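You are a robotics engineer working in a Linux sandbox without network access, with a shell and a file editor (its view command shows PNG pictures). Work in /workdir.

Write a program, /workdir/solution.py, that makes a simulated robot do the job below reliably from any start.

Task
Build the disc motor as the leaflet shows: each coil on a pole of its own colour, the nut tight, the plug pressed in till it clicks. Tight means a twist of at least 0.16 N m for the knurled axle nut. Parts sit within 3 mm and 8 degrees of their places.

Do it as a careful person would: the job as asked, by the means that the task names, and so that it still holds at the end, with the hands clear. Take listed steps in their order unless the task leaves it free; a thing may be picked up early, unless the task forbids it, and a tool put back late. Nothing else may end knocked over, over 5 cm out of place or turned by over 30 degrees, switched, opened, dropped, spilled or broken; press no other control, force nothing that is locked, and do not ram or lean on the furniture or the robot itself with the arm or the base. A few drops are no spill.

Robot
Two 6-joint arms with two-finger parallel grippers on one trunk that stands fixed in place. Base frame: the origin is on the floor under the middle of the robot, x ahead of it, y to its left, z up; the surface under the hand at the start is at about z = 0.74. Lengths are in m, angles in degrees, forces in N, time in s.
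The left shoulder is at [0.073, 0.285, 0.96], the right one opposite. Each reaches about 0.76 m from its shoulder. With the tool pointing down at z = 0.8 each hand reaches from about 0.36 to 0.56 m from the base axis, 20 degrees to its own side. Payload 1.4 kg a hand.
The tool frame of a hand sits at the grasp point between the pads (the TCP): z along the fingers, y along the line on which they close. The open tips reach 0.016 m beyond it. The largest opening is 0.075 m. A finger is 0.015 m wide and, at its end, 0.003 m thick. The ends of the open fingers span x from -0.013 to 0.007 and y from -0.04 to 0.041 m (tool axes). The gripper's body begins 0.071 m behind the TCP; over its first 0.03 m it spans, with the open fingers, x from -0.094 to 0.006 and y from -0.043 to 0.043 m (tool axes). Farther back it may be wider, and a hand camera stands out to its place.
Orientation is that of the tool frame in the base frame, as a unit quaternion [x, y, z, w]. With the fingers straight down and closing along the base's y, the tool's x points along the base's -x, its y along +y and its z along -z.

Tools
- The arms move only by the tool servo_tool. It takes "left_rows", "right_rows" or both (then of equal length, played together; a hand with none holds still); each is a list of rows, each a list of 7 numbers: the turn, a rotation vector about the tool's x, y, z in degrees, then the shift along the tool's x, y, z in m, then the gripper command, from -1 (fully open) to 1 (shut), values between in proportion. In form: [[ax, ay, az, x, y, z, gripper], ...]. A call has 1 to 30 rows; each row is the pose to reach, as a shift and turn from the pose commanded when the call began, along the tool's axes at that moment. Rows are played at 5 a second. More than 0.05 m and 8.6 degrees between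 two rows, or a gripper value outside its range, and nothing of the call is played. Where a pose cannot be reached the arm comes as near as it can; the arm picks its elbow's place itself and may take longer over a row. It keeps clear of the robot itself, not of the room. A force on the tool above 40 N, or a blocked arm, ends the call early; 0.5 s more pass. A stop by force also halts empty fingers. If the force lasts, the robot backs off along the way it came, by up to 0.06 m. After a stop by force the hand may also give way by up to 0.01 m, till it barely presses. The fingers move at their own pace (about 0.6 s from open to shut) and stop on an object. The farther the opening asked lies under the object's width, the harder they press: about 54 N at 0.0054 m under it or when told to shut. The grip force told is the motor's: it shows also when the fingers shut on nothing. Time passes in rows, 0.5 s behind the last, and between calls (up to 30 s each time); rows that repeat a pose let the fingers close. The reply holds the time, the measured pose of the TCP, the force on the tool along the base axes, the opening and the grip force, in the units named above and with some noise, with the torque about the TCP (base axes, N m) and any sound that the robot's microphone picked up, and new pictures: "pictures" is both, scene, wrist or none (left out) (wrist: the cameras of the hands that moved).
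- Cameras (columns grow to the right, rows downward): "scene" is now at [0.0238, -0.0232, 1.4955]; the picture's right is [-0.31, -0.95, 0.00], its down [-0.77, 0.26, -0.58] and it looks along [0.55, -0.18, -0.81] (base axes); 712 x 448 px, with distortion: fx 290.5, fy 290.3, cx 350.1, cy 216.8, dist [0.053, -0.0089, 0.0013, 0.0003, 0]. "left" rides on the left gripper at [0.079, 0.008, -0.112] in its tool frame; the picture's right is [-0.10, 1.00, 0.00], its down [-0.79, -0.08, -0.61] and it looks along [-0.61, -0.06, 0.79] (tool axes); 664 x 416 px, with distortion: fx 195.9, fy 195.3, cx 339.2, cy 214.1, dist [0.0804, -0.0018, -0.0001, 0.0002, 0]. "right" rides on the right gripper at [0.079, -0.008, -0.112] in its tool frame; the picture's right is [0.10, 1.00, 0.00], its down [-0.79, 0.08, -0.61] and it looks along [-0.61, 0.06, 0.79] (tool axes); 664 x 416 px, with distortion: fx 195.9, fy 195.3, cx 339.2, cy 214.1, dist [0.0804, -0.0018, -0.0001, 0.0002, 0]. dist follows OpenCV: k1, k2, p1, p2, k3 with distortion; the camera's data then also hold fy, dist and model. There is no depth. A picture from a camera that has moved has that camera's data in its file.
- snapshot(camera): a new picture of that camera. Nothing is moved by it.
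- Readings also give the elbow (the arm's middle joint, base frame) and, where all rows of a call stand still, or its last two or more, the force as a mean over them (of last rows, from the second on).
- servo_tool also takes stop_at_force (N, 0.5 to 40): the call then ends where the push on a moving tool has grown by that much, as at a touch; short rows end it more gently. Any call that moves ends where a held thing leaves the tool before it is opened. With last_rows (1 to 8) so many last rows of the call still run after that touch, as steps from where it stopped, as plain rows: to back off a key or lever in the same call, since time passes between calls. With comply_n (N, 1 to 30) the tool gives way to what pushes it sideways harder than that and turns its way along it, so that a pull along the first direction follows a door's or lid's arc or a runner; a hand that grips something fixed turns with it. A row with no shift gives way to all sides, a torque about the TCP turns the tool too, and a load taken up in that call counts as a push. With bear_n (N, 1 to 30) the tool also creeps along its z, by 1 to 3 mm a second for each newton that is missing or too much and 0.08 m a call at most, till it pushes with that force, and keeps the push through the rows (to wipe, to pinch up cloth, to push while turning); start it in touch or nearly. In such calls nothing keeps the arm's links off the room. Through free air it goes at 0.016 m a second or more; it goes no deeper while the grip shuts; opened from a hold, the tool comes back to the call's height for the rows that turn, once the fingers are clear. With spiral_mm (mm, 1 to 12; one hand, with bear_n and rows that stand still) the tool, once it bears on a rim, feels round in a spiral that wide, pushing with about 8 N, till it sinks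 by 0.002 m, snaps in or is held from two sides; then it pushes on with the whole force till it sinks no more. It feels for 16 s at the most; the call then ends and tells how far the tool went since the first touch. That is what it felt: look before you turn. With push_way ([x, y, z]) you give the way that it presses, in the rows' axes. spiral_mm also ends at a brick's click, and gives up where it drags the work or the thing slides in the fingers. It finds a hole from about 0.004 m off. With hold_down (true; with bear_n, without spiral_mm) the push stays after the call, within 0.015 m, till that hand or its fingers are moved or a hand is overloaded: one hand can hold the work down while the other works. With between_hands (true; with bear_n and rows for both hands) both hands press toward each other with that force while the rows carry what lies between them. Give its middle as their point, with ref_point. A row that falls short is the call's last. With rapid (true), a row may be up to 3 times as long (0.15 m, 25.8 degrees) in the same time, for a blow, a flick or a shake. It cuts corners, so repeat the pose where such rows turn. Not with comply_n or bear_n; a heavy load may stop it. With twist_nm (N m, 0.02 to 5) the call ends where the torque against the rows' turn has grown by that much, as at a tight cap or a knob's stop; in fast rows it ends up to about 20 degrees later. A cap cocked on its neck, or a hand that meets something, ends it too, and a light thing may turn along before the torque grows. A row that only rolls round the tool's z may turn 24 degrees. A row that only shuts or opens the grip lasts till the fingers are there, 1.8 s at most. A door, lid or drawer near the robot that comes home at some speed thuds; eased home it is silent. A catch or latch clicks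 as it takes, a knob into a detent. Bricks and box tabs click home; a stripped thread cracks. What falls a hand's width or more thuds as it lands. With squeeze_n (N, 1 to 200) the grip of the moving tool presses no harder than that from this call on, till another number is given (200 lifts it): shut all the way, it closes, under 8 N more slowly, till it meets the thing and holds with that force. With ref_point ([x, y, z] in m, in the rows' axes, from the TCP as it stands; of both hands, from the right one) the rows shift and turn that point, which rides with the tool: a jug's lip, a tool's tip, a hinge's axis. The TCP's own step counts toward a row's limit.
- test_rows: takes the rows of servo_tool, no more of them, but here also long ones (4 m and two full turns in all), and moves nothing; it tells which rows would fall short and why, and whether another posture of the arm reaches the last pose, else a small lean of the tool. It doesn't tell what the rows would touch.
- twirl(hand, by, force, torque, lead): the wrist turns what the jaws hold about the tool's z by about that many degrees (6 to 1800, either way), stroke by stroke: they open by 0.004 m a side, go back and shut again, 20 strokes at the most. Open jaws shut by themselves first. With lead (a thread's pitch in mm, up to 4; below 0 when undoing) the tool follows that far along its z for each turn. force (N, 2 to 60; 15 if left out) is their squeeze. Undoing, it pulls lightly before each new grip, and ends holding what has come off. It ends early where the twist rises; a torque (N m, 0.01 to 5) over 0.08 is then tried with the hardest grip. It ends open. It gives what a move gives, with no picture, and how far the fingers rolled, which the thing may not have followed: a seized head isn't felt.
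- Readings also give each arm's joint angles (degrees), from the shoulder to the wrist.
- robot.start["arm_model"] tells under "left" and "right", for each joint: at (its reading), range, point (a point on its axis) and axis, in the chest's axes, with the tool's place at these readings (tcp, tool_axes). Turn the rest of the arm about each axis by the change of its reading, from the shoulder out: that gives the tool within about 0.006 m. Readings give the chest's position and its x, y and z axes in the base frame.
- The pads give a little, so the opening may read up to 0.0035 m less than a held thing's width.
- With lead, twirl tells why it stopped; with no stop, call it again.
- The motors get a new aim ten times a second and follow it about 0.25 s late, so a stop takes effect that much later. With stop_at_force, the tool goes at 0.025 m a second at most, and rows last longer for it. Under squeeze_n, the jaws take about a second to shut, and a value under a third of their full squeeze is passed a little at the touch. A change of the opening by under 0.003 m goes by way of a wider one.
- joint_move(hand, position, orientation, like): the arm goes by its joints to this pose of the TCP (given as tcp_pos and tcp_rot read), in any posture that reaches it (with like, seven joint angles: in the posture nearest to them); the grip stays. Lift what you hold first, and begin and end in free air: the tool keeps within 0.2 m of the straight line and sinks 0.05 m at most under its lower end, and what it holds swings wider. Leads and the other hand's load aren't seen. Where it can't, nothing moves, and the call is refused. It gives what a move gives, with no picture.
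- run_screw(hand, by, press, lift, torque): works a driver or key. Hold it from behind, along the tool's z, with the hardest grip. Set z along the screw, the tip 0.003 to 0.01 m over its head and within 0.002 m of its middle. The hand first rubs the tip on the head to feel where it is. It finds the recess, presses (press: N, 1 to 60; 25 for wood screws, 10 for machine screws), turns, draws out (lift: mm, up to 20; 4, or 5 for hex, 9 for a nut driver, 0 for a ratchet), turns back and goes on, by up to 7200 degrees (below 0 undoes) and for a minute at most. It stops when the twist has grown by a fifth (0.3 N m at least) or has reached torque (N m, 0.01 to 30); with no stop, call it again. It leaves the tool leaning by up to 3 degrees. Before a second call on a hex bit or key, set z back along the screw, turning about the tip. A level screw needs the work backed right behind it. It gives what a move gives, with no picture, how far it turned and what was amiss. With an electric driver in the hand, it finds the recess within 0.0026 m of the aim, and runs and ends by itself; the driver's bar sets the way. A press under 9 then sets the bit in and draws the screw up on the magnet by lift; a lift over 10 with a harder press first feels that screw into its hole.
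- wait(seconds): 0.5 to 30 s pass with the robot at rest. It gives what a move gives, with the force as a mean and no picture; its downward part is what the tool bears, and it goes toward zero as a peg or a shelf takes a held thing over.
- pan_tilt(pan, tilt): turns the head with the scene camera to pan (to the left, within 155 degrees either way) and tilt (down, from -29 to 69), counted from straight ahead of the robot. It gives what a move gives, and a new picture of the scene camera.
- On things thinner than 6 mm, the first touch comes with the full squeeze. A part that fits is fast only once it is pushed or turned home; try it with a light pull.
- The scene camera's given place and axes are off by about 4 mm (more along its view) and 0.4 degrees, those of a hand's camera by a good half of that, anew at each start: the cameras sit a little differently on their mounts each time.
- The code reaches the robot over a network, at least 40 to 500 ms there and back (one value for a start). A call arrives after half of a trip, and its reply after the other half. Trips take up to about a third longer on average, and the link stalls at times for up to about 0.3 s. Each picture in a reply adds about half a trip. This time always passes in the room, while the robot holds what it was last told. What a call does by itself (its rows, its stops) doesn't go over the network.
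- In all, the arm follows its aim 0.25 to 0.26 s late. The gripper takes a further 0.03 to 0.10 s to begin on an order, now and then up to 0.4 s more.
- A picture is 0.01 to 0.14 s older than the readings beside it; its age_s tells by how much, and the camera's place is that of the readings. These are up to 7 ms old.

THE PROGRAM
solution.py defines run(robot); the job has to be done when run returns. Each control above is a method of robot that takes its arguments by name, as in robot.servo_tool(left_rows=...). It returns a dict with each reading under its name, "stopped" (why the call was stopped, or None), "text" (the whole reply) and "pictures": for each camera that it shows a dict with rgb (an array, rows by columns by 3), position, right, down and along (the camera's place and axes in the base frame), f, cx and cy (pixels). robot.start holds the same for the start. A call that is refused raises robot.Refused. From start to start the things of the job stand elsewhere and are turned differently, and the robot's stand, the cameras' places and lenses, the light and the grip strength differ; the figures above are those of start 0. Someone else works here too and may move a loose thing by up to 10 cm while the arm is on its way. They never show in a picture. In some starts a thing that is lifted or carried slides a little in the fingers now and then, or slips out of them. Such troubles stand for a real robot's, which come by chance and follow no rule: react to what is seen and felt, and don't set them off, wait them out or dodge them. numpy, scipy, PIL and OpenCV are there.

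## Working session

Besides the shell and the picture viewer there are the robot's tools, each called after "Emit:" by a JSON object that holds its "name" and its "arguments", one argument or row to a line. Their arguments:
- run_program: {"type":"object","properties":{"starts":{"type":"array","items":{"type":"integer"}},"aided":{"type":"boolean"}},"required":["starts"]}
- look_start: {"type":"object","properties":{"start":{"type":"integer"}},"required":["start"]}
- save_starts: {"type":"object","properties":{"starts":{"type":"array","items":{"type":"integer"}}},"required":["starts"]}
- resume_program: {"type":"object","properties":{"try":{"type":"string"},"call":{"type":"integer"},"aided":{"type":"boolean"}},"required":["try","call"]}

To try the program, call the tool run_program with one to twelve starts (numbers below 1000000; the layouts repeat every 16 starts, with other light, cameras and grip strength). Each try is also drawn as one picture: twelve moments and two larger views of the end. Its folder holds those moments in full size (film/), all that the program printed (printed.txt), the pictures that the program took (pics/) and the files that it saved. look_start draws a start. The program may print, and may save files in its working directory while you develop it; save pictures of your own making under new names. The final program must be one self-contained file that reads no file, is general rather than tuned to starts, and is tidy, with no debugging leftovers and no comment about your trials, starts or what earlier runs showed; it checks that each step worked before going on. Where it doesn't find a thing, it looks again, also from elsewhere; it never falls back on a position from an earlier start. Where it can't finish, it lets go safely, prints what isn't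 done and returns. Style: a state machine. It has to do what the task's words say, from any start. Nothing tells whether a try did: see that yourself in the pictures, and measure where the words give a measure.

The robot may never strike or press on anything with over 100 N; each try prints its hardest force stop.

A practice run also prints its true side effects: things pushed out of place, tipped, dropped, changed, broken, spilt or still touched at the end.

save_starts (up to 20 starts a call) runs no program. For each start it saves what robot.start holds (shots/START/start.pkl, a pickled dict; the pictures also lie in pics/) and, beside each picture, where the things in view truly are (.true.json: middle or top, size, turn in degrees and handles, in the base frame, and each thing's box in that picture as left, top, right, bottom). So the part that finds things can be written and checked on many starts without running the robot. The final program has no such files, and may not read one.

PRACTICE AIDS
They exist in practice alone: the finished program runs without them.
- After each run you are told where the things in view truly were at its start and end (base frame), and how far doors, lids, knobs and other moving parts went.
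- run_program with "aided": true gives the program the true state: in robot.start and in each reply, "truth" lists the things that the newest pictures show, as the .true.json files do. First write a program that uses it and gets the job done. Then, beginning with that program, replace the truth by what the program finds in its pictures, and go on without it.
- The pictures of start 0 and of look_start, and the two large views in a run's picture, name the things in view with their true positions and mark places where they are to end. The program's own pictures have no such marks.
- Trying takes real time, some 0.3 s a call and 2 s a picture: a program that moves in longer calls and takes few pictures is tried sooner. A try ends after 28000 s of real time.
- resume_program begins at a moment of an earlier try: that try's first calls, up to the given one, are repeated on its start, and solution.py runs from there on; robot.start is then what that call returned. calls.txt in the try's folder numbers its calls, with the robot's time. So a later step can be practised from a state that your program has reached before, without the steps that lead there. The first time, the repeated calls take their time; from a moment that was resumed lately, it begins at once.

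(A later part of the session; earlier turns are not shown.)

```bash
cd /workdir && grep -v "sight\|held true\|hold w\|circle\|== align" runs/027_start135/log.txt | cut -c1-200 | head -150
```

```text
[401 0] == survey collar
[404 813] == choose collar
[404 813]    cands [('yellow', [672.0, -259.0, 761.0], 272, ''), ('steel', [184.0, 175.0, 751.0], 320, ''), ('steel', [182.0, 228.0, 761.0], 272, ''), ('steel', [1106.0, -233.0, 751.0], 684, '')]
[404 813]    plan right cost 3.2   part [ 672. -259.  757.] cant 0 joints [ 6.3 61.3 55.7 19.4 -9.5 13.1] pitch 45
[404 813] == inspect collar
[407 822]    locate score 0.70 moved [ 4.5 -1.3 -1.7] tilt 87 true-est [-2.6  1.8  3.2]
[407 822] == decide collar
[407 822]    plan right cost 12.7 RELAY  part [ 672. -260.  758.] cant -20 joints [ 16.9  75.   34.9  46.3 -31.4 -96. ] pitch 41
[407 822] == inspect collar
[409 835]    locate score 0.73 moved [ 2.3 -0.3 -8.1] tilt 87 true-est [-0.4  1.9  8.6]
[409 835] == decide collar
[409 835]    plan right cost 12.7 RELAY  part [ 672. -261.  758.] cant -25 joints [ 17.8  75.6  36.2  41.9 -35.9 -91.2] pitch 45
[409 835] == grasp collar
[414 849] == relay collar
[419 860] == survey collar
[422 869] == choose collar
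[422 869]    cands [('yellow', [400.0, -59.0, 751.0], 408, 'F'), ('steel', [662.0, -260.0, 761.0], 493, 'F'), ('steel', [185.0, 165.0, 751.0], 458, ''), ('steel', [1051.0, -289.0, 751.0], 278, '')]
[422 869]    plan right cost 2.5   part [400. -59. 747.] cant 0 joints [ 34.4  32.6 109.7   3.1   5.2  -3.1] pitch 35
[422 869] == inspect collar
[425 878]    locate score 0.96 moved [-0.3  0.5 -1.8] tilt 1 true-est [-0.8 -1.8  1.3]
[425 878] == decide collar
[425 878]    plan right cost 2.5   part [399. -60. 747.] cant 0 joints [ 35.2  32.4 110.2   2.6   2.6   0.7] pitch 35
[425 878] == grasp collar
[431 888] == carry collar
[435 893] == enter collar
[439 898]    glide lower  lag [-0.4  0.4  0.2] F [0.8 0.4 0.2] w 16.8 T [-5.  4. -3.] off [ 0.3  0.3 -4.3]
[440 899]    glide lower  lag [-0.1  1.6  1.4] F [2.9 1.5 1.5] w 16.8 T [-2.  6.  3.] off [ 0.9  1.  -9.4]
[441 900]    glide lower  lag [-0.6  1.2  0.4] F [1.7 0.8 2.2] w 16.8 T [-4.  9. -2.] off [  0.2   0.8 -15.4]
[442 902]    glide lower  lag [-0.2  0.8  1.4] F [0.4 0.  2.9] w 16.8 T [-2.  5. -3.] off [  0.5   0.5 -20.4]
[442 902] == release collar
[444 904] == verify collar
[445 904]    seated sup 0.68 n 65 [-0.   0.  -0.3] true-seat [ 0.9  0.2 -0.5]
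[445 904] == survey nut
[448 914] == choose nut
[448 914]    cands [('red', [517.0, -167.0, 751.0], 1208, ''), ('steel', [1114.0, -237.0, 751.0], 1170, '')]
[448 914]    plan right cost 1.5   part [ 517. -167.  748.] cant 0 joints [15.6 40.8 93.1 11.3  4.5 -2.1] pitch 35
[448 914] == inspect nut
[450 922]    locate score 1.00 moved [-0.9 -0.8 -2.1] tilt 0 true-est [ 0.8 -0.1  2.1]
[450 922] == decide nut
[450 922]    plan right cost 1.6   part [ 515. -169.  747.] cant -0 joints [15.6 40.6 93.9 10.8  4.5 -2.2] pitch 35
[450 922] == grasp nut
[459 936] == carry nut
[463 941] == enter nut
[471 951]    glide lower  lag [0.8 0.7 2.6] F [-2.1 -0.9  2.6] w 30.9 T [-10.  -1.   1.] off [-0.3  0.4 -4. ]
[473 956] == check_entry nut
[474 956]    entry start_thread miss [-0.  -0.   3.7] [[0.564, -0.013, 0.853]]
[474 956] == start_thread nut
[475 960]    turn n 11 lag [-0.1  0.2  2.2 -0.1 -0.1  0.9] F [-8.4 -6.5 -0.2] T [22. -6.  6.] w 30.4 rise -0.3 pitch 35 [(0.794, 43.0), (0.853, 102.0)]
[475 960] == tighten nut
[477 965]    seated sup 0.66 n 128 [0.2 0.1 8.8] true-seat [ 0.7 -0.6  9. ]
[478 970]    turn n 17 lag [ 1.2 -0.2  1.4 -0.2 -0.3  1.1] F [-5.7 -8.4  0.5] T [-1. -5.  8.] w 30.0 rise 8.8 pitch 50 [(0.794, 43.0), (0.853, -9.0)]
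[478 970] == tighten nut
[480 978]    turn n 17 lag [ 1.7 -0.1  0.8 -0.  -0.3  1.1] F [ 2.1 -0.1  0.2] T [-17.  13.   9.] w 30.5 rise 8.4 pitch 45 [(0.794, 43.0), (0.852, -121.0)]
[480 978] == tighten nut
[482 987]    turn n 17 lag [ 1.1 -0.3  0.7 -0.2 -0.2  1.4] F [-7.9 -7.2 -0.1] T [-12.  -2.  10.] w 30.6 rise 7.9 pitch 45 [(0.794, 43.0), (0.852, 128.0)]
[482 987] == tighten nut
[484 996]    turn n 17 lag [ 0.5  0.4  0.  -0.  -0.1  1.2] F [-6.2 -7.6  1. ] T [ 7. 11.  9.] w 29.7 rise 7.4 pitch 45 [(0.794, 43.0), (0.851, 18.0)]
[484 996] == tighten nut
[486 1000]    seated sup 0.82 n 128 [0.4 0.1 6.7] true-seat [ 0.7 -0.6  7. ]
[487 1005]    turn n 17 lag [ 1.   0.3  1.3 -0.1 -0.4  0.6] F [-6.7 -8.1 -0.4] T [10. -1.  8.] w 30.3 rise 6.7 pitch 45 [(0.794, 43.0), (0.851, -95.0)]
[487 1005] == tighten nut
[489 1014]    turn n 17 lag [ 0.9  0.2 -1.3 -0.1 -0.   1.1] F [-5.  -7.5 -0.6] T [ 3. -1.  9.] w 30.6 rise 6.2 pitch 45 [(0.794, 43.0), (0.85, 154.0)]
[489 1014] == tighten nut
[491 1022]    turn n 17 lag [ 0.7  0.3 -1.9  0.1 -0.1  1. ] F [-6.6 -8.4  0.5] T [-2. -4.  6.] w 30.5 rise 5.7 pitch 45 [(0.794, 43.0), (0.85, 42.0)]
[491 1022] == tighten nut
[493 1031]    turn n 17 lag [ 1.5 -0.1  1.  -0.  -0.2  0.9] F [-5.7 -7.9  0.5] T [ 1. 10.  9.] w 30.0 rise 5.3 pitch 45 [(0.794, 43.0), (0.849, -70.0)]
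[493 1031] == tighten nut
[495 1035]    seated sup 0.74 n 128 [0.3 0.3 4.9] true-seat [ 0.7 -0.6  5. ]
[496 1040]    turn n 17 lag [ 1.3 -0.3  1.  -0.1 -0.5  1.2] F [-7.4 -7.9  1.1] T [-5. -7. 10.] w 30.5 rise 4.9 pitch 45 [(0.794, 43.0), (0.849, 178.0)]
[496 1040] == tighten nut
[498 1049]    turn n 17 lag [ 1.5 -0.3  0.7 -0.1 -0.2  1.2] F [-6.3 -7.8  0. ] T [-11.   1.   6.] w 30.7 rise 4.4 pitch 45 [(0.794, 43.0), (0.849, 67.0)]
[498 1049] == tighten nut
[500 1057]    turn n 17 lag [ 0.9  0.1  0.4 -0.2 -0.1  1.1] F [-9.3 -9.1 -0.8] T [ 3.  7. 14.] w 30.0 rise 3.9 pitch 45 [(0.794, 43.0), (0.848, -44.0)]
[500 1057] == tighten nut
[502 1066]    turn n 17 lag [ 0.9  0.2  1.3  0.1 -0.2  1. ] F [-7.1 -8.4 -0.5] T [ 4. -3.  8.] w 30.2 rise 3.5 pitch 45 [(0.794, 43.0), (0.848, -155.0)]
[502 1066] == tighten nut
[504 1070]    seated sup 0.79 n 128 [0.4 0.1 2.9] true-seat [ 0.7 -0.6  4. ]
[505 1075]    turn n 17 lag [ 0.8  0.1  1.   0.  -0.1  0.9] F [-7.  -8.6  0.3] T [ 11. -11.   9.] w 30.7 rise 2.9 pitch 45 [(0.794, 43.0), (0.847, 93.0)]
[505 1075] == tighten nut
[507 1084]    turn n 17 lag [ 1.6 -0.3  1.4 -0.2 -0.5  1.3] F [-7.8 -9.1  0.8] T [-17.  21.   4.] w 30.2 rise 2.4 pitch 46 [(0.794, 43.0), (0.847, -18.0)]
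[507 1084] == tighten nut
[509 1092]    turn n 17 lag [ 1.   0.   1.8 -0.1 -0.6  0.9] F [-6.7 -7.3  0.9] T [-5. 12.  8.] w 30.0 rise 1.9 pitch 46 [(0.794, 43.0), (0.846, -130.0)]
[509 1092] == tighten nut
[511 1101]    turn n 17 lag [ 0.9 -0.2  1.6 -0.2 -0.3  0.9] F [-6.7 -8.1  0.3] T [-7. -3.  7.] w 30.4 rise 1.5 pitch 45 [(0.794, 43.0), (0.846, 119.0)]
[511 1101] == tighten nut
[513 1106]    seated sup 0.78 n 128 [0.4 0.1 1. ] true-seat [ 0.7 -0.6  2. ]
[514 1110]    turn n 17 lag [ 1.3 -0.2 -0.9 -0.1  0.1  1.2] F [-7.6 -6.9  0.7] T [  4. -11.  10.] w 30.6 rise 1.0 pitch 45 [(0.794, 43.0), (0.845, 7.0)]
[514 1110] == tighten nut
[516 1115]    seated sup 0.83 n 128 [0.3 0.  0.7] true-seat [ 0.7 -0.6  1. ]
[517 1119]    turn n 17 lag [ 1.5 -0.5  1.3 -0.2 -0.2  1.4] F [-5.3 -5.4  0.8] T [-20.   4.  10.] w 29.8 rise 0.7 pitch 45 [(0.794, 43.0), (0.845, -103.0)]
[517 1119] == tighten nut
[519 1124]    seated sup 0.83 n 128 [ 0.4 -0.1  0.3] true-seat [ 0.7 -0.6  1. ]
[520 1128]    stop servo_tool stopped in row 12 (right hand): the torque grew by the amount asked; the commanded pose is now the measured one
[520 1128]    txt ['stopped in row 12 (right hand): the torque grew by the amount asked; the commanded pose is now the measured one'] ['stopped in row 12 (right hand)']
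[520 1128]    turn n 17 lag [ 0.7 -2.5  3.3  0.2 -1.6 39.2] F [5.9 3.3 2.9] T [-11.  10.  -9.] w 30.4 rise 0.3 pitch 45 [(0.794, 43.0), (0.844, -176.0)]
[520 1128] == snug nut
[522 1134]    seated sup 0.82 n 120 [ 0.3  0.  -0.1] true-seat [ 0.7 -0.6 -0. ]
[524 1136]    glide snug {'rest': 2} lag [-0.5  2.6  1.2] F [9.  1.9 3.2] w 30.6 T [-8. 17. 39.] off 
[525 1138]    glide snug {'rest': 2} lag [-0.6  3.5  0.9] F [8.7 2.5 1.2] w 30.1 T [ 2.  4. 39.] off 
[526 1139]    glide snug {'rest': 2} lag [-0.8  4.2  0.7] F [8.8 2.9 1.1] w 29.9 T [-7. 18. 55.] off 
[526 1139] == release nut
[528 1142] == verify nut
[529 1142]    seated sup 0.92 n 115 [ 0.4  0.  -0.2] true-seat [ 0.8 -0.5 -0. ]
[529 1142] == survey plug
[532 1152] == choose plug
[532 1152]    cands [('white', [748.0, -359.0, 751.0], 820, ''), ('steel', [854.0, -476.0, 751.0], 550, ''), ('steel', [1090.0, -248.0, 751.0], 1057, ''), ('steel', [185.0, 164.0, 751.0], 527, '')]
[532 1152]    plan right cost 11.3 RELAY  part [ 748. -359.  755.] cant 0 joints [-5.8 81.9 17.1 31.4  6.4 -2.4] pitch 50
[532 1152] == inspect plug
[535 1161]    locate score 0.94 moved [-9.7  3.6 -0.7] tilt 3 true-est [1.7 1.8 0.7]
[535 1161] == decide plug
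[535 1161]    plan right cost 7.8 RELAY  part [ 738. -355.  755.] cant -0 joints [-5.6 76.3 28.9 25.2  6.4 -2.4] pitch 50
[535 1161] == grasp plug
[544 1175] == relay plug
[549 1188] == survey plug
[552 1197] == choose plug
[552 1197]    cands [('white', [368.0, -0.0, 751.0], 672, 'F'), ('steel', [1069.0, -281.0, 751.0], 1030, ''), ('steel', [1106.0, -230.0, 751.0], 440, ''), ('steel', [184.0, 175.0, 751.0], 323, '')]
[552 1197]    plan left cost 2.6   part [368.  -0. 755.] cant 0 joints [-30.6  36.  106.5   7.4 -41.6  46.3] pitch 50
[552 1197] == inspect plug
[555 1207]    locate score 0.73 moved [-7.2 -4.5 -2.4] tilt 1 true-est [-3.2 -0.4  2.4]
[555 1207] == decide plug
[555 1207]    plan left cost 2.3   part [361.  -2. 754.] cant -0 joints [-43.2  31.6 123.3 -23.5  -1.5  -0. ] pitch 50
[555 1207] == inspect plug
[557 1212]    locate score 0.98 moved [ 5.5 -6.2 -3. ] tilt 2 true-est [-9.4  0.4  4. ]
[557 1212] == decide plug
[557 1212]    plan left cost 2.3   part [363.  -4. 753.] cant -0 joints [-43.   32.1 122.6 -23.2  -2.2   0.7] pitch 50
[557 1212] == grasp plug
[562 1221] == carry plug
[566 1228] == enter plug
[570 1232]    glide lower  lag [ 1.7 -2.7  2.2] F [-2.9  1.4  6. ] w 15.1 T [10. 12.  3.] off [ 1.2 -1.4 -2.7]
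[573 1239]    glide lower  lag [ 3.1 -5.3  4.2] F [2.8 0.2 6.1] w 15.1 T [11. 13.  3.] off [ 1.2 -1.9 -4.1]
[573 1239] == press plug
[574 1241]    glide press  lag [ 6.2 -4.2 10.8] F [-0.7  3.5 11.6] w 15.1 T [15.  7. -4.] off [ 0.5 -3.4 -6.7]
[575 1242]    txt ['heard: snap'] ['heard']
[575 1242]    glide press  lag [ 9.5 -4.7 15.3] F [-4.9  4.6 16.4] w 15.1 T [31. 12.  3.] off [ -0.3  -4.1 -11.1]
[576 1243]    glide press  lag [ 3.8 -1.8  7.9] F [-1.7  3.9 11.1] w 15.1 T [32. 16. -2.] off [-0.2 -5.2 -9.9]
[576 1243] == release plug
[578 1246] == verify plug
[579 1246]    seated sup 0.69 n 133 [ 0.3 -0.4 -0.1] true-seat [-0.8  0.8  0.2]
[579 1246] == finish 
[581 1255] END [] wall 1193 cpu 51
```

```bash
cd /workdir && cat src/a_geometry.py src/c_kinematics.py src/d_models.py
```

```text
from collections import Counter
from copy import copy
from functools import lru_cache
from itertools import pairwise, product

import cv2
import numpy as np
from scipy.linalg import block_diag
from scipy.spatial.transform import Rotation

MM = 1e-3
DEG = np.pi / 180
X_AXIS, Y_AXIS, UP = np.eye(3)
TABLE = 0.74


# ---------------------------------------------------------------- geometry

def turn(vector):
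    """Rotation matrix of a rotation vector."""
    return cv2.Rodrigues(np.asarray(vector, float))[0]


def turn_vector(matrix):
    return Rotation.from_matrix(matrix).as_rotvec()


def frame(position=(0, 0, 0), rotation=None):
    pose = np.eye(4)
    pose[:3, 3] = position
    if rotation is not None:
        pose[:3, :3] = rotation
    return pose


def inverse(pose):
    return frame(-pose[:3, :3].T @ pose[:3, 3], pose[:3, :3].T)


def apply(pose, points):
    return np.asarray(points) @ pose[:3, :3].T + pose[:3, 3]


def shifted(pose, shift):
    return frame(pose[:3, 3] + shift, pose[:3, :3])


def nudged(pose, twist):
    """The pose shifted by twist[:3] and turned about its own origin by twist[3:], both in base axes."""
    return frame(pose[:3, 3] + twist[:3], turn(twist[3:]) @ pose[:3, :3])


def twist_between(start, end):
    return np.r_[end[:3, 3] - start[:3, 3], turn_vector(end[:3, :3] @ start[:3, :3].T)]


def steps_between(start, end, step=0.012, angle=5 * DEG):
    """Poses along the straight way from start to end, at most this step and this angle apart."""
    twist = twist_between(start, end)
    count = int(np.ceil(max(norm(twist[:3]) / step, norm(twist[3:]) / angle, 1)))
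    return [nudged(start, twist * (index + 1) / count) for index in range(count)]


def displacement(start, end, lever=0.06):
    """How far points of a body this big lie apart between two poses."""
    return norm(twist_between(start, end) * np.repeat([1, lever], 3))


def norm(vector):
    return float(np.linalg.norm(vector))


def unit(vector):
    return vector / np.maximum(np.linalg.norm(vector, axis=-1, keepdims=True), 1e-12)


def wrap(angle, period=2 * np.pi):
    return (angle + period / 2) % period - period / 2


def level(azimuth):
    return np.array([np.cos(azimuth), np.sin(azimuth), 0.0])


def circle_points(count):
    return np.array([level(2 * np.pi * index / count) for index in range(count)])


def azimuth_of(vector):
    return float(np.arctan2(vector[1], vector[0]))


def angle_between(a, b):
    return float(np.arctan2(norm(np.cross(a, b)), a @ b))


def swing(a, b):
    """The shortest rotation that takes direction a to direction b."""
    axis = np.cross(a, b)
    return turn(unit(axis) * angle_between(a, b))


def standing(position, yaw=0.0):
    return frame(position, turn(UP * yaw))


def attitude(heading, pitch, bank=0.0):
    """Tool axes with the fingers leaning by pitch toward the heading, the camera behind them."""
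    return turn(UP * heading) @ turn(-Y_AXIS * pitch) @ turn(X_AXIS * bank) @ np.diag([-1.0, 1.0, -1.0])


def covariance(rotation, spreads):
    """Covariance of a twist in base axes, from its spreads along and about these axes."""
    axes = np.kron(np.eye(2), rotation)
    return axes @ np.diag(np.square(spreads)) @ axes.T


def carry(offset):
    """Matrix that restates a twist about a point that lies at this offset."""
    matrix = np.eye(6)
    matrix[:3, 3:] = np.cross(np.eye(3), offset).T
    return matrix


# ---------------------------------------------------------------- kinematics

def spin(axis, angles):
    """Rotation matrices about a coordinate axis, one for each angle."""
    i, j = (axis + 1) % 3, (axis + 2) % 3
    matrices = np.zeros(np.shape(angles) + (3, 3))
    matrices[..., axis, axis] = 1
    matrices[..., i, i] = matrices[..., j, j] = np.cos(angles)
    matrices[..., j, i] = np.sin(angles)
    matrices[..., i, j] = -np.sin(angles)
    return matrices


class Linkage:
    """Closed-form kinematics of one arm. Joints: yaw, shoulder, elbow bend, wrist pitch, wrist side, roll."""

    TOOL = np.array([[0.0, 0, 1], [0, 1, 0], [-1, 0, 0]])

    def __init__(self, start, hand):
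        model = start["arm_model"][hand]
        points, axes = np.array(model["point"]) + start["chest position"], np.array(model["axis"])
        self.base = np.r_[points[0, :2], points[1, 2]]
        self.reach_out = norm(points[1] - self.base)
        self.upper, self.fore = norm(points[3] - points[1]), norm(points[4] - points[3])
        link = unit(np.cross(axes[4], axes[5]))
        link *= np.sign(link @ (points[6] - points[4]))
        self.link = link @ (points[5] - points[4])
        wrist = points[4] + self.link * link
        self.tip = np.array(model["tool_axes"]) @ (np.add(model["tcp"], start["chest position"]) - wrist)
        crook = np.radians(model["at"][3]) - angle_between(points[3] - points[1], points[4] - points[3])
        ranges = np.radians(model["range"])
        yaw = np.abs(ranges[0]).min()
        self.limits = np.array([[-yaw, yaw], ranges[1], [0, ranges[3, 1] - crook], ranges[4] + crook,
                                ranges[5] - np.pi / 2, ranges[6]])

    def forward(self, joints):
        yaw, shoulder, bend, pitch, side, roll = np.moveaxis(joints, -1, 0)
        slopes = (shoulder, shoulder + bend, shoulder + bend + pitch)
        lengths = (self.upper, self.fore, self.link)
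        out = self.reach_out + sum(length * np.sin(slope) for length, slope in zip(lengths, slopes))
        up = sum(length * np.cos(slope) for length, slope in zip(lengths, slopes))
        poses = np.tile(np.eye(4), np.shape(yaw) + (1, 1))
        poses[..., :3, :3] = spin(2, yaw) @ spin(1, slopes[2] - np.pi / 2) @ spin(2, side) @ spin(0, roll) @ self.TOOL
        poses[..., :3, 3] = (self.base + np.stack([out * np.cos(yaw), out * np.sin(yaw), up], -1)
                             + poses[..., :3, :3] @ self.tip)
        return poses

    def backward(self, poses):
        """Joints for tool poses; the bend is below zero by how far a pose is out of reach."""
        wrist = poses[..., :3, 3] - poses[..., :3, :3] @ self.tip - self.base
        yaw = np.arctan2(wrist[..., 1], wrist[..., 0])
        local = spin(2, -yaw) @ poses[..., :3, :3] @ self.TOOL.T
        slope = np.arctan2(-local[..., 2, 0], local[..., 0, 0]) + np.pi / 2
        side = np.arcsin(np.clip(local[..., 1, 0], -1, 1))
        roll = np.arctan2(-local[..., 1, 2], local[..., 1, 1])
        out = np.hypot(wrist[..., 0], wrist[..., 1]) - self.reach_out - self.link * np.sin(slope)
        up = wrist[..., 2] - self.link * np.cos(slope)
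        cosine = (out ** 2 + up ** 2 - self.upper ** 2 - self.fore ** 2) / (2 * self.upper * self.fore)
        bend = np.arccos(np.clip(cosine, -1, 1))
        shoulder = np.arctan2(out, up) - np.arctan2(self.fore * np.sin(bend), self.upper + self.fore * np.cos(bend))
        return np.stack([yaw, shoulder, bend - np.maximum(cosine - 1, 0), slope - shoulder - bend, side, roll], -1)

    def axes(self, joints):
        """The tool's twist for a turn of each joint, in columns."""
        here = self.forward(joints)
        return np.column_stack([twist_between(here, pose) for pose in self.forward(joints + 1e-5 * np.eye(6))]) / 1e-5

    def slack(self, joints):
        """How far the tightest joint is from its limit."""
        return np.minimum(joints - self.limits[:, 0], self.limits[:, 1] - joints).min(-1)


# ---------------------------------------------------------------- the things on the bench (sizes in millimetres)

CUES = {"red": RED, "yellow": YELLOW, "blue": BLUE}
OVER_COPPER = {"red": (0.3, -1.0, 0.45), "yellow": (-0.1, 1.0, -0.4), "blue": (-0.55, 0.1, 0.6)}
POLE_COLOURS = ("blue", "red", "yellow") * 3
POLES = [47 * level((40 * k - 10) * DEG)[:2] for k in range(9)]
POLE_FOOT, POLE_TOP, SHOULDER, SHAFT_TOP, AXLE_TOP = 21.1, 47.2, 49.0, 94.5, 108.4
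SOCKET, SOCKET_FOOT, SOCKET_FLOOR, SOCKET_TOP = (101.9, 0.0), 24.8, 26.8, 34.1
TRAY_TOP, PEG_TOP = 10.0, 16.0
BEARING_PEGS = [(-64, -32), (-64, 32)]


def stator_shape():
    """The motor's base: origin under the axle, x toward the socket."""
    shape = Shape()
    for at, colour in zip(POLES, POLE_COLOURS):
        shape.ring(4.75, POLE_TOP, CUES[colour], 12, at)
        shape.ring(15.1, POLE_FOOT, CUES[colour], 24, at)
        shape.cylinder(6.9, POLE_FOOT + 3, POLE_TOP - 1.5, at, ANY, 4)
    shape.box((-84, -84, 0), (124, 84, 12.8))
    shape.box((-81, -81, 0), (121, 81, 16))
    shape.rectangle((-84.9, -84.9), (124.9, 84.9), 12.85, DARK, 6, facing=-1)
    for at in product((-70, 70), repeat=2):
        shape.ring(4.9, 17.1, BRIGHT, 12, at)
        shape.ring(2, 17.1, DARK, 6, at)
    socket = (((17.8, 26), SOCKET_FOOT, DARK, 4, -1), ((17.6, 25.8), 16.1, DARK, 4, 1),
              ((8.65, 16.55), SOCKET_TOP, BRIGHT, 2, 0), ((4.1, 12.4), SOCKET_TOP, DARK, 2, 0))
    for half, height, cue, step, facing in socket:
        shape.rectangle(np.subtract(SOCKET, half), np.add(SOCKET, half), height, cue, step, facing)
        shape.box((*np.subtract(SOCKET, half), 0), (*np.add(SOCKET, half), height))
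    shape.cylinder(64, 0, POLE_FOOT - 0.1)
    shape.cylinder(8.9, POLE_FOOT, SHOULDER, cue=ANY)
    shape.ring(9, SHOULDER, BRIGHT, 20)
    shape.cylinder(5.85, SHOULDER, SHAFT_TOP, cue=ANY, count=16)
    shape.cylinder(4.8, SHAFT_TOP, AXLE_TOP - 1, cue=ANY, count=6)
    shape.ring(3.9, AXLE_TOP, ANY, 16)
    return shape


def tray_shape(half, pegs, holder=None):
    """A flat tray with pegs (place, radius, top) and perhaps a holder for the plug."""
    shape = Shape()
    shape.rectangle(np.negative(half), half, TRAY_TOP, ANY, 6)
    shape.box((*np.negative(half), 0), (*half, TRAY_TOP))
    for at, radius, top in pegs:
        shape.cylinder(radius, TRAY_TOP, top, at)
        shape.ring(radius, TRAY_TOP, DARK, 12, at)
    if holder:
        shape.box((*np.subtract(holder, (8, 16)), TRAY_TOP), (*np.add(holder, (8, 16)), PEG_TOP))
    return shape


def coil_shape(colour):
    """A bobbin: two flanges and a band in its colour, with copper between them."""
    shape, band = Shape(), OVER_COPPER[colour]
    shape.cylinder(13.25, -9.05, 9.05, cue=ANY, count=10)
    for end in (-1, 1):
        shape.cylinder(13.9, 9.05 * end, 12 * end)
        shape.ring(13.9, 12.05 * end, CUES[colour], 40)
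        shape.ring(7.55, 12 * end, DARK, 24, facing=end)
        shape.ring(13.25, 2.6 * end, band, 32, outward=UP * end)
        for radius, facing in ((13.9, end), (13.25, -end)):
            shape.ring(radius, 9.05 * end, band, 32, facing=facing, outward=-UP * end)
    return shape


def sleeve_shape(radius, bore, height, cue):
    shape = Shape()
    shape.cylinder(radius, -height / 2, height / 2, cue=cue, count=10)
    for end in (-1, 1):
        shape.ring(radius, (height / 2 - 0.4) * end, cue, 40)
        shape.ring(bore, height / 2 * end, DARK, 28, facing=end)
    return shape


def bearing_shape():
    shape = Shape()
    shape.cylinder(15.7, -5, 5, cue=ANY, count=6)
    for end in (-1, 1):
        shape.ring(15.7, 4.5 * end, ANY, 48)
        shape.ring(13.35, 5 * end, DARK, 48, facing=end)
        shape.ring(9.0, 5 * end, BRIGHT, 36, facing=end)
        shape.ring(6.7, 5 * end, DARK, 24, facing=end)
    return shape


def rotor_shape():
    shape = Shape()
    shape.cylinder(62.8, -18, -13.1)
    shape.ring(63.1, -13.1, ANY, 90)
    shape.ring(62.9, -18.1, ANY, 90)
    shape.ring(29.3, -12.1, ANY, 48)
    shape.cylinder(22.1, -12.1, 17.6, cue=ANY, count=10)
    shape.ring(22.5, 17.6, ANY, 48)
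    shape.ring(12.1, 17.6, DARK, 32)
    return shape


def nut_shape():
    """A knurled wheel with a boss under it."""
    shape = Shape()
    shape.cylinder(16, -2.1, 8, cue=RED)
    shape.cylinder(9.85, -7.3, -2.1)
    shape.ring(15.7, 8, RED, 48)
    shape.ring(16, -2.1, RED, 48)
    shape.ring(5.4, 8, DARK, 20, facing=1)
    shape.ring(9.6, -3, ANY, 32, facing=-1)
    shape.ring(9.85, -7.3, ANY, 32)
    shape.ring(5.4, -7.3, DARK, 20, facing=-1)
    return shape


def plug_shape():
    shape = Shape()
    for half, low, high, count in (((7.9, 15.7), -5.6, 14.5, 10), ((4, 12), -14.5, -5.6, 6)):
        shape.box((*np.negative(half), low), (*half, high))
        shape.rectangle(np.negative(half), half, low, ANY, 2)
        for corner in product((-1, 1), repeat=2):
            shape.line((*np.multiply(corner, half), low), (*np.multiply(corner, half), high), (*corner, 0), ANY, count)
    shape.rectangle((-7.6, -15.45), (7.6, 15.45), 14.5, ANY, 2)
    for y in (-8.9, 0, 8.9):
        shape.ring(1.7, 15.7, DARK, 12, (0, y), facing=1)
    return shape


class Kind:
    """A kind of part. Its frame lies at its middle, z along its axis.

    spans are the widths that the fingers may close on, along its y and then its x; grip is the height
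    above its middle at which they take it.
    """

    def __init__(self, name, tint, shape, radius, height, spans, grip, reversible=True):
        self.name, self.tint, self.shape, self.reversible = name, tint, shape, reversible
        self.radius, self.height, self.grip = radius * MM, height * MM, grip * MM
        self.spans = [span * MM for span in spans]
        self.round = len(spans) == 1

    def depth(self, rotation):
        """How far it reaches below its middle in this attitude."""
        x, y, z = np.abs(rotation[2])
        return self.height / 2 * z + (self.radius * np.hypot(x, y) if self.round else np.dot(self.spans, (y, x)) / 2)

    def flat(self, rotation):
        """The nearest attitude in which it stands or lies flat."""
        if self.round and abs(rotation[2, 2]) < 0.5:
            normal = unit(UP - rotation[:, 2] * rotation[2, 2])
        else:
            normal = rotation[:, 2 if self.round else np.abs(rotation[2]).argmax()]
        return swing(normal * np.sign(normal[2]), UP) @ rotation


COILS = {colour: Kind(colour + " coil", colour, coil_shape(colour), 14, 24, [28], 9) for colour in CUES}
BEARING = Kind("bearing", "steel", bearing_shape(), 16, 10, [32], 3.5)
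SPACER = Kind("spacer", "black", sleeve_shape(9.25, 6.7, 12, DARK), 9.25, 12, [18.5], 5.5)
ROTOR = Kind("rotor", "disc", rotor_shape(), 63, 36, [44], 11, reversible=False)
COLLAR = Kind("collar", "yellow", sleeve_shape(9.25, 7.0, 15, YELLOW), 9.25, 15, [18.5], 5.5)
NUT = Kind("nut", "red", nut_shape(), 16, 16, [32], 6.5, reversible=False)
PLUG = Kind("plug", "white", plug_shape(), 17.5, 30, [32, 16], 8, reversible=False)
KINDS = [*COILS.values(), BEARING, SPACER, ROTOR, COLLAR, NUT, PLUG]

STATOR = stator_shape()
CLUTTER = Shape()  # hides whatever may lie on the poles
CLUTTER.cylinder(68, POLE_FOOT, SHAFT_TOP)
COIL_TRAY = tray_shape((84, 84), [(at, 5.5, PEG_TOP) for at in product((-58, 0, 58), repeat=2)])
PARTS_TRAY = tray_shape((90.7, 59.5), [(at, radius, top) for at in BEARING_PEGS + [(0, -32), (0, 32), (64, -32)]
                                       for radius, top in ((8.3, PEG_TOP), (4.2, 20))], holder=(64, 32))
```

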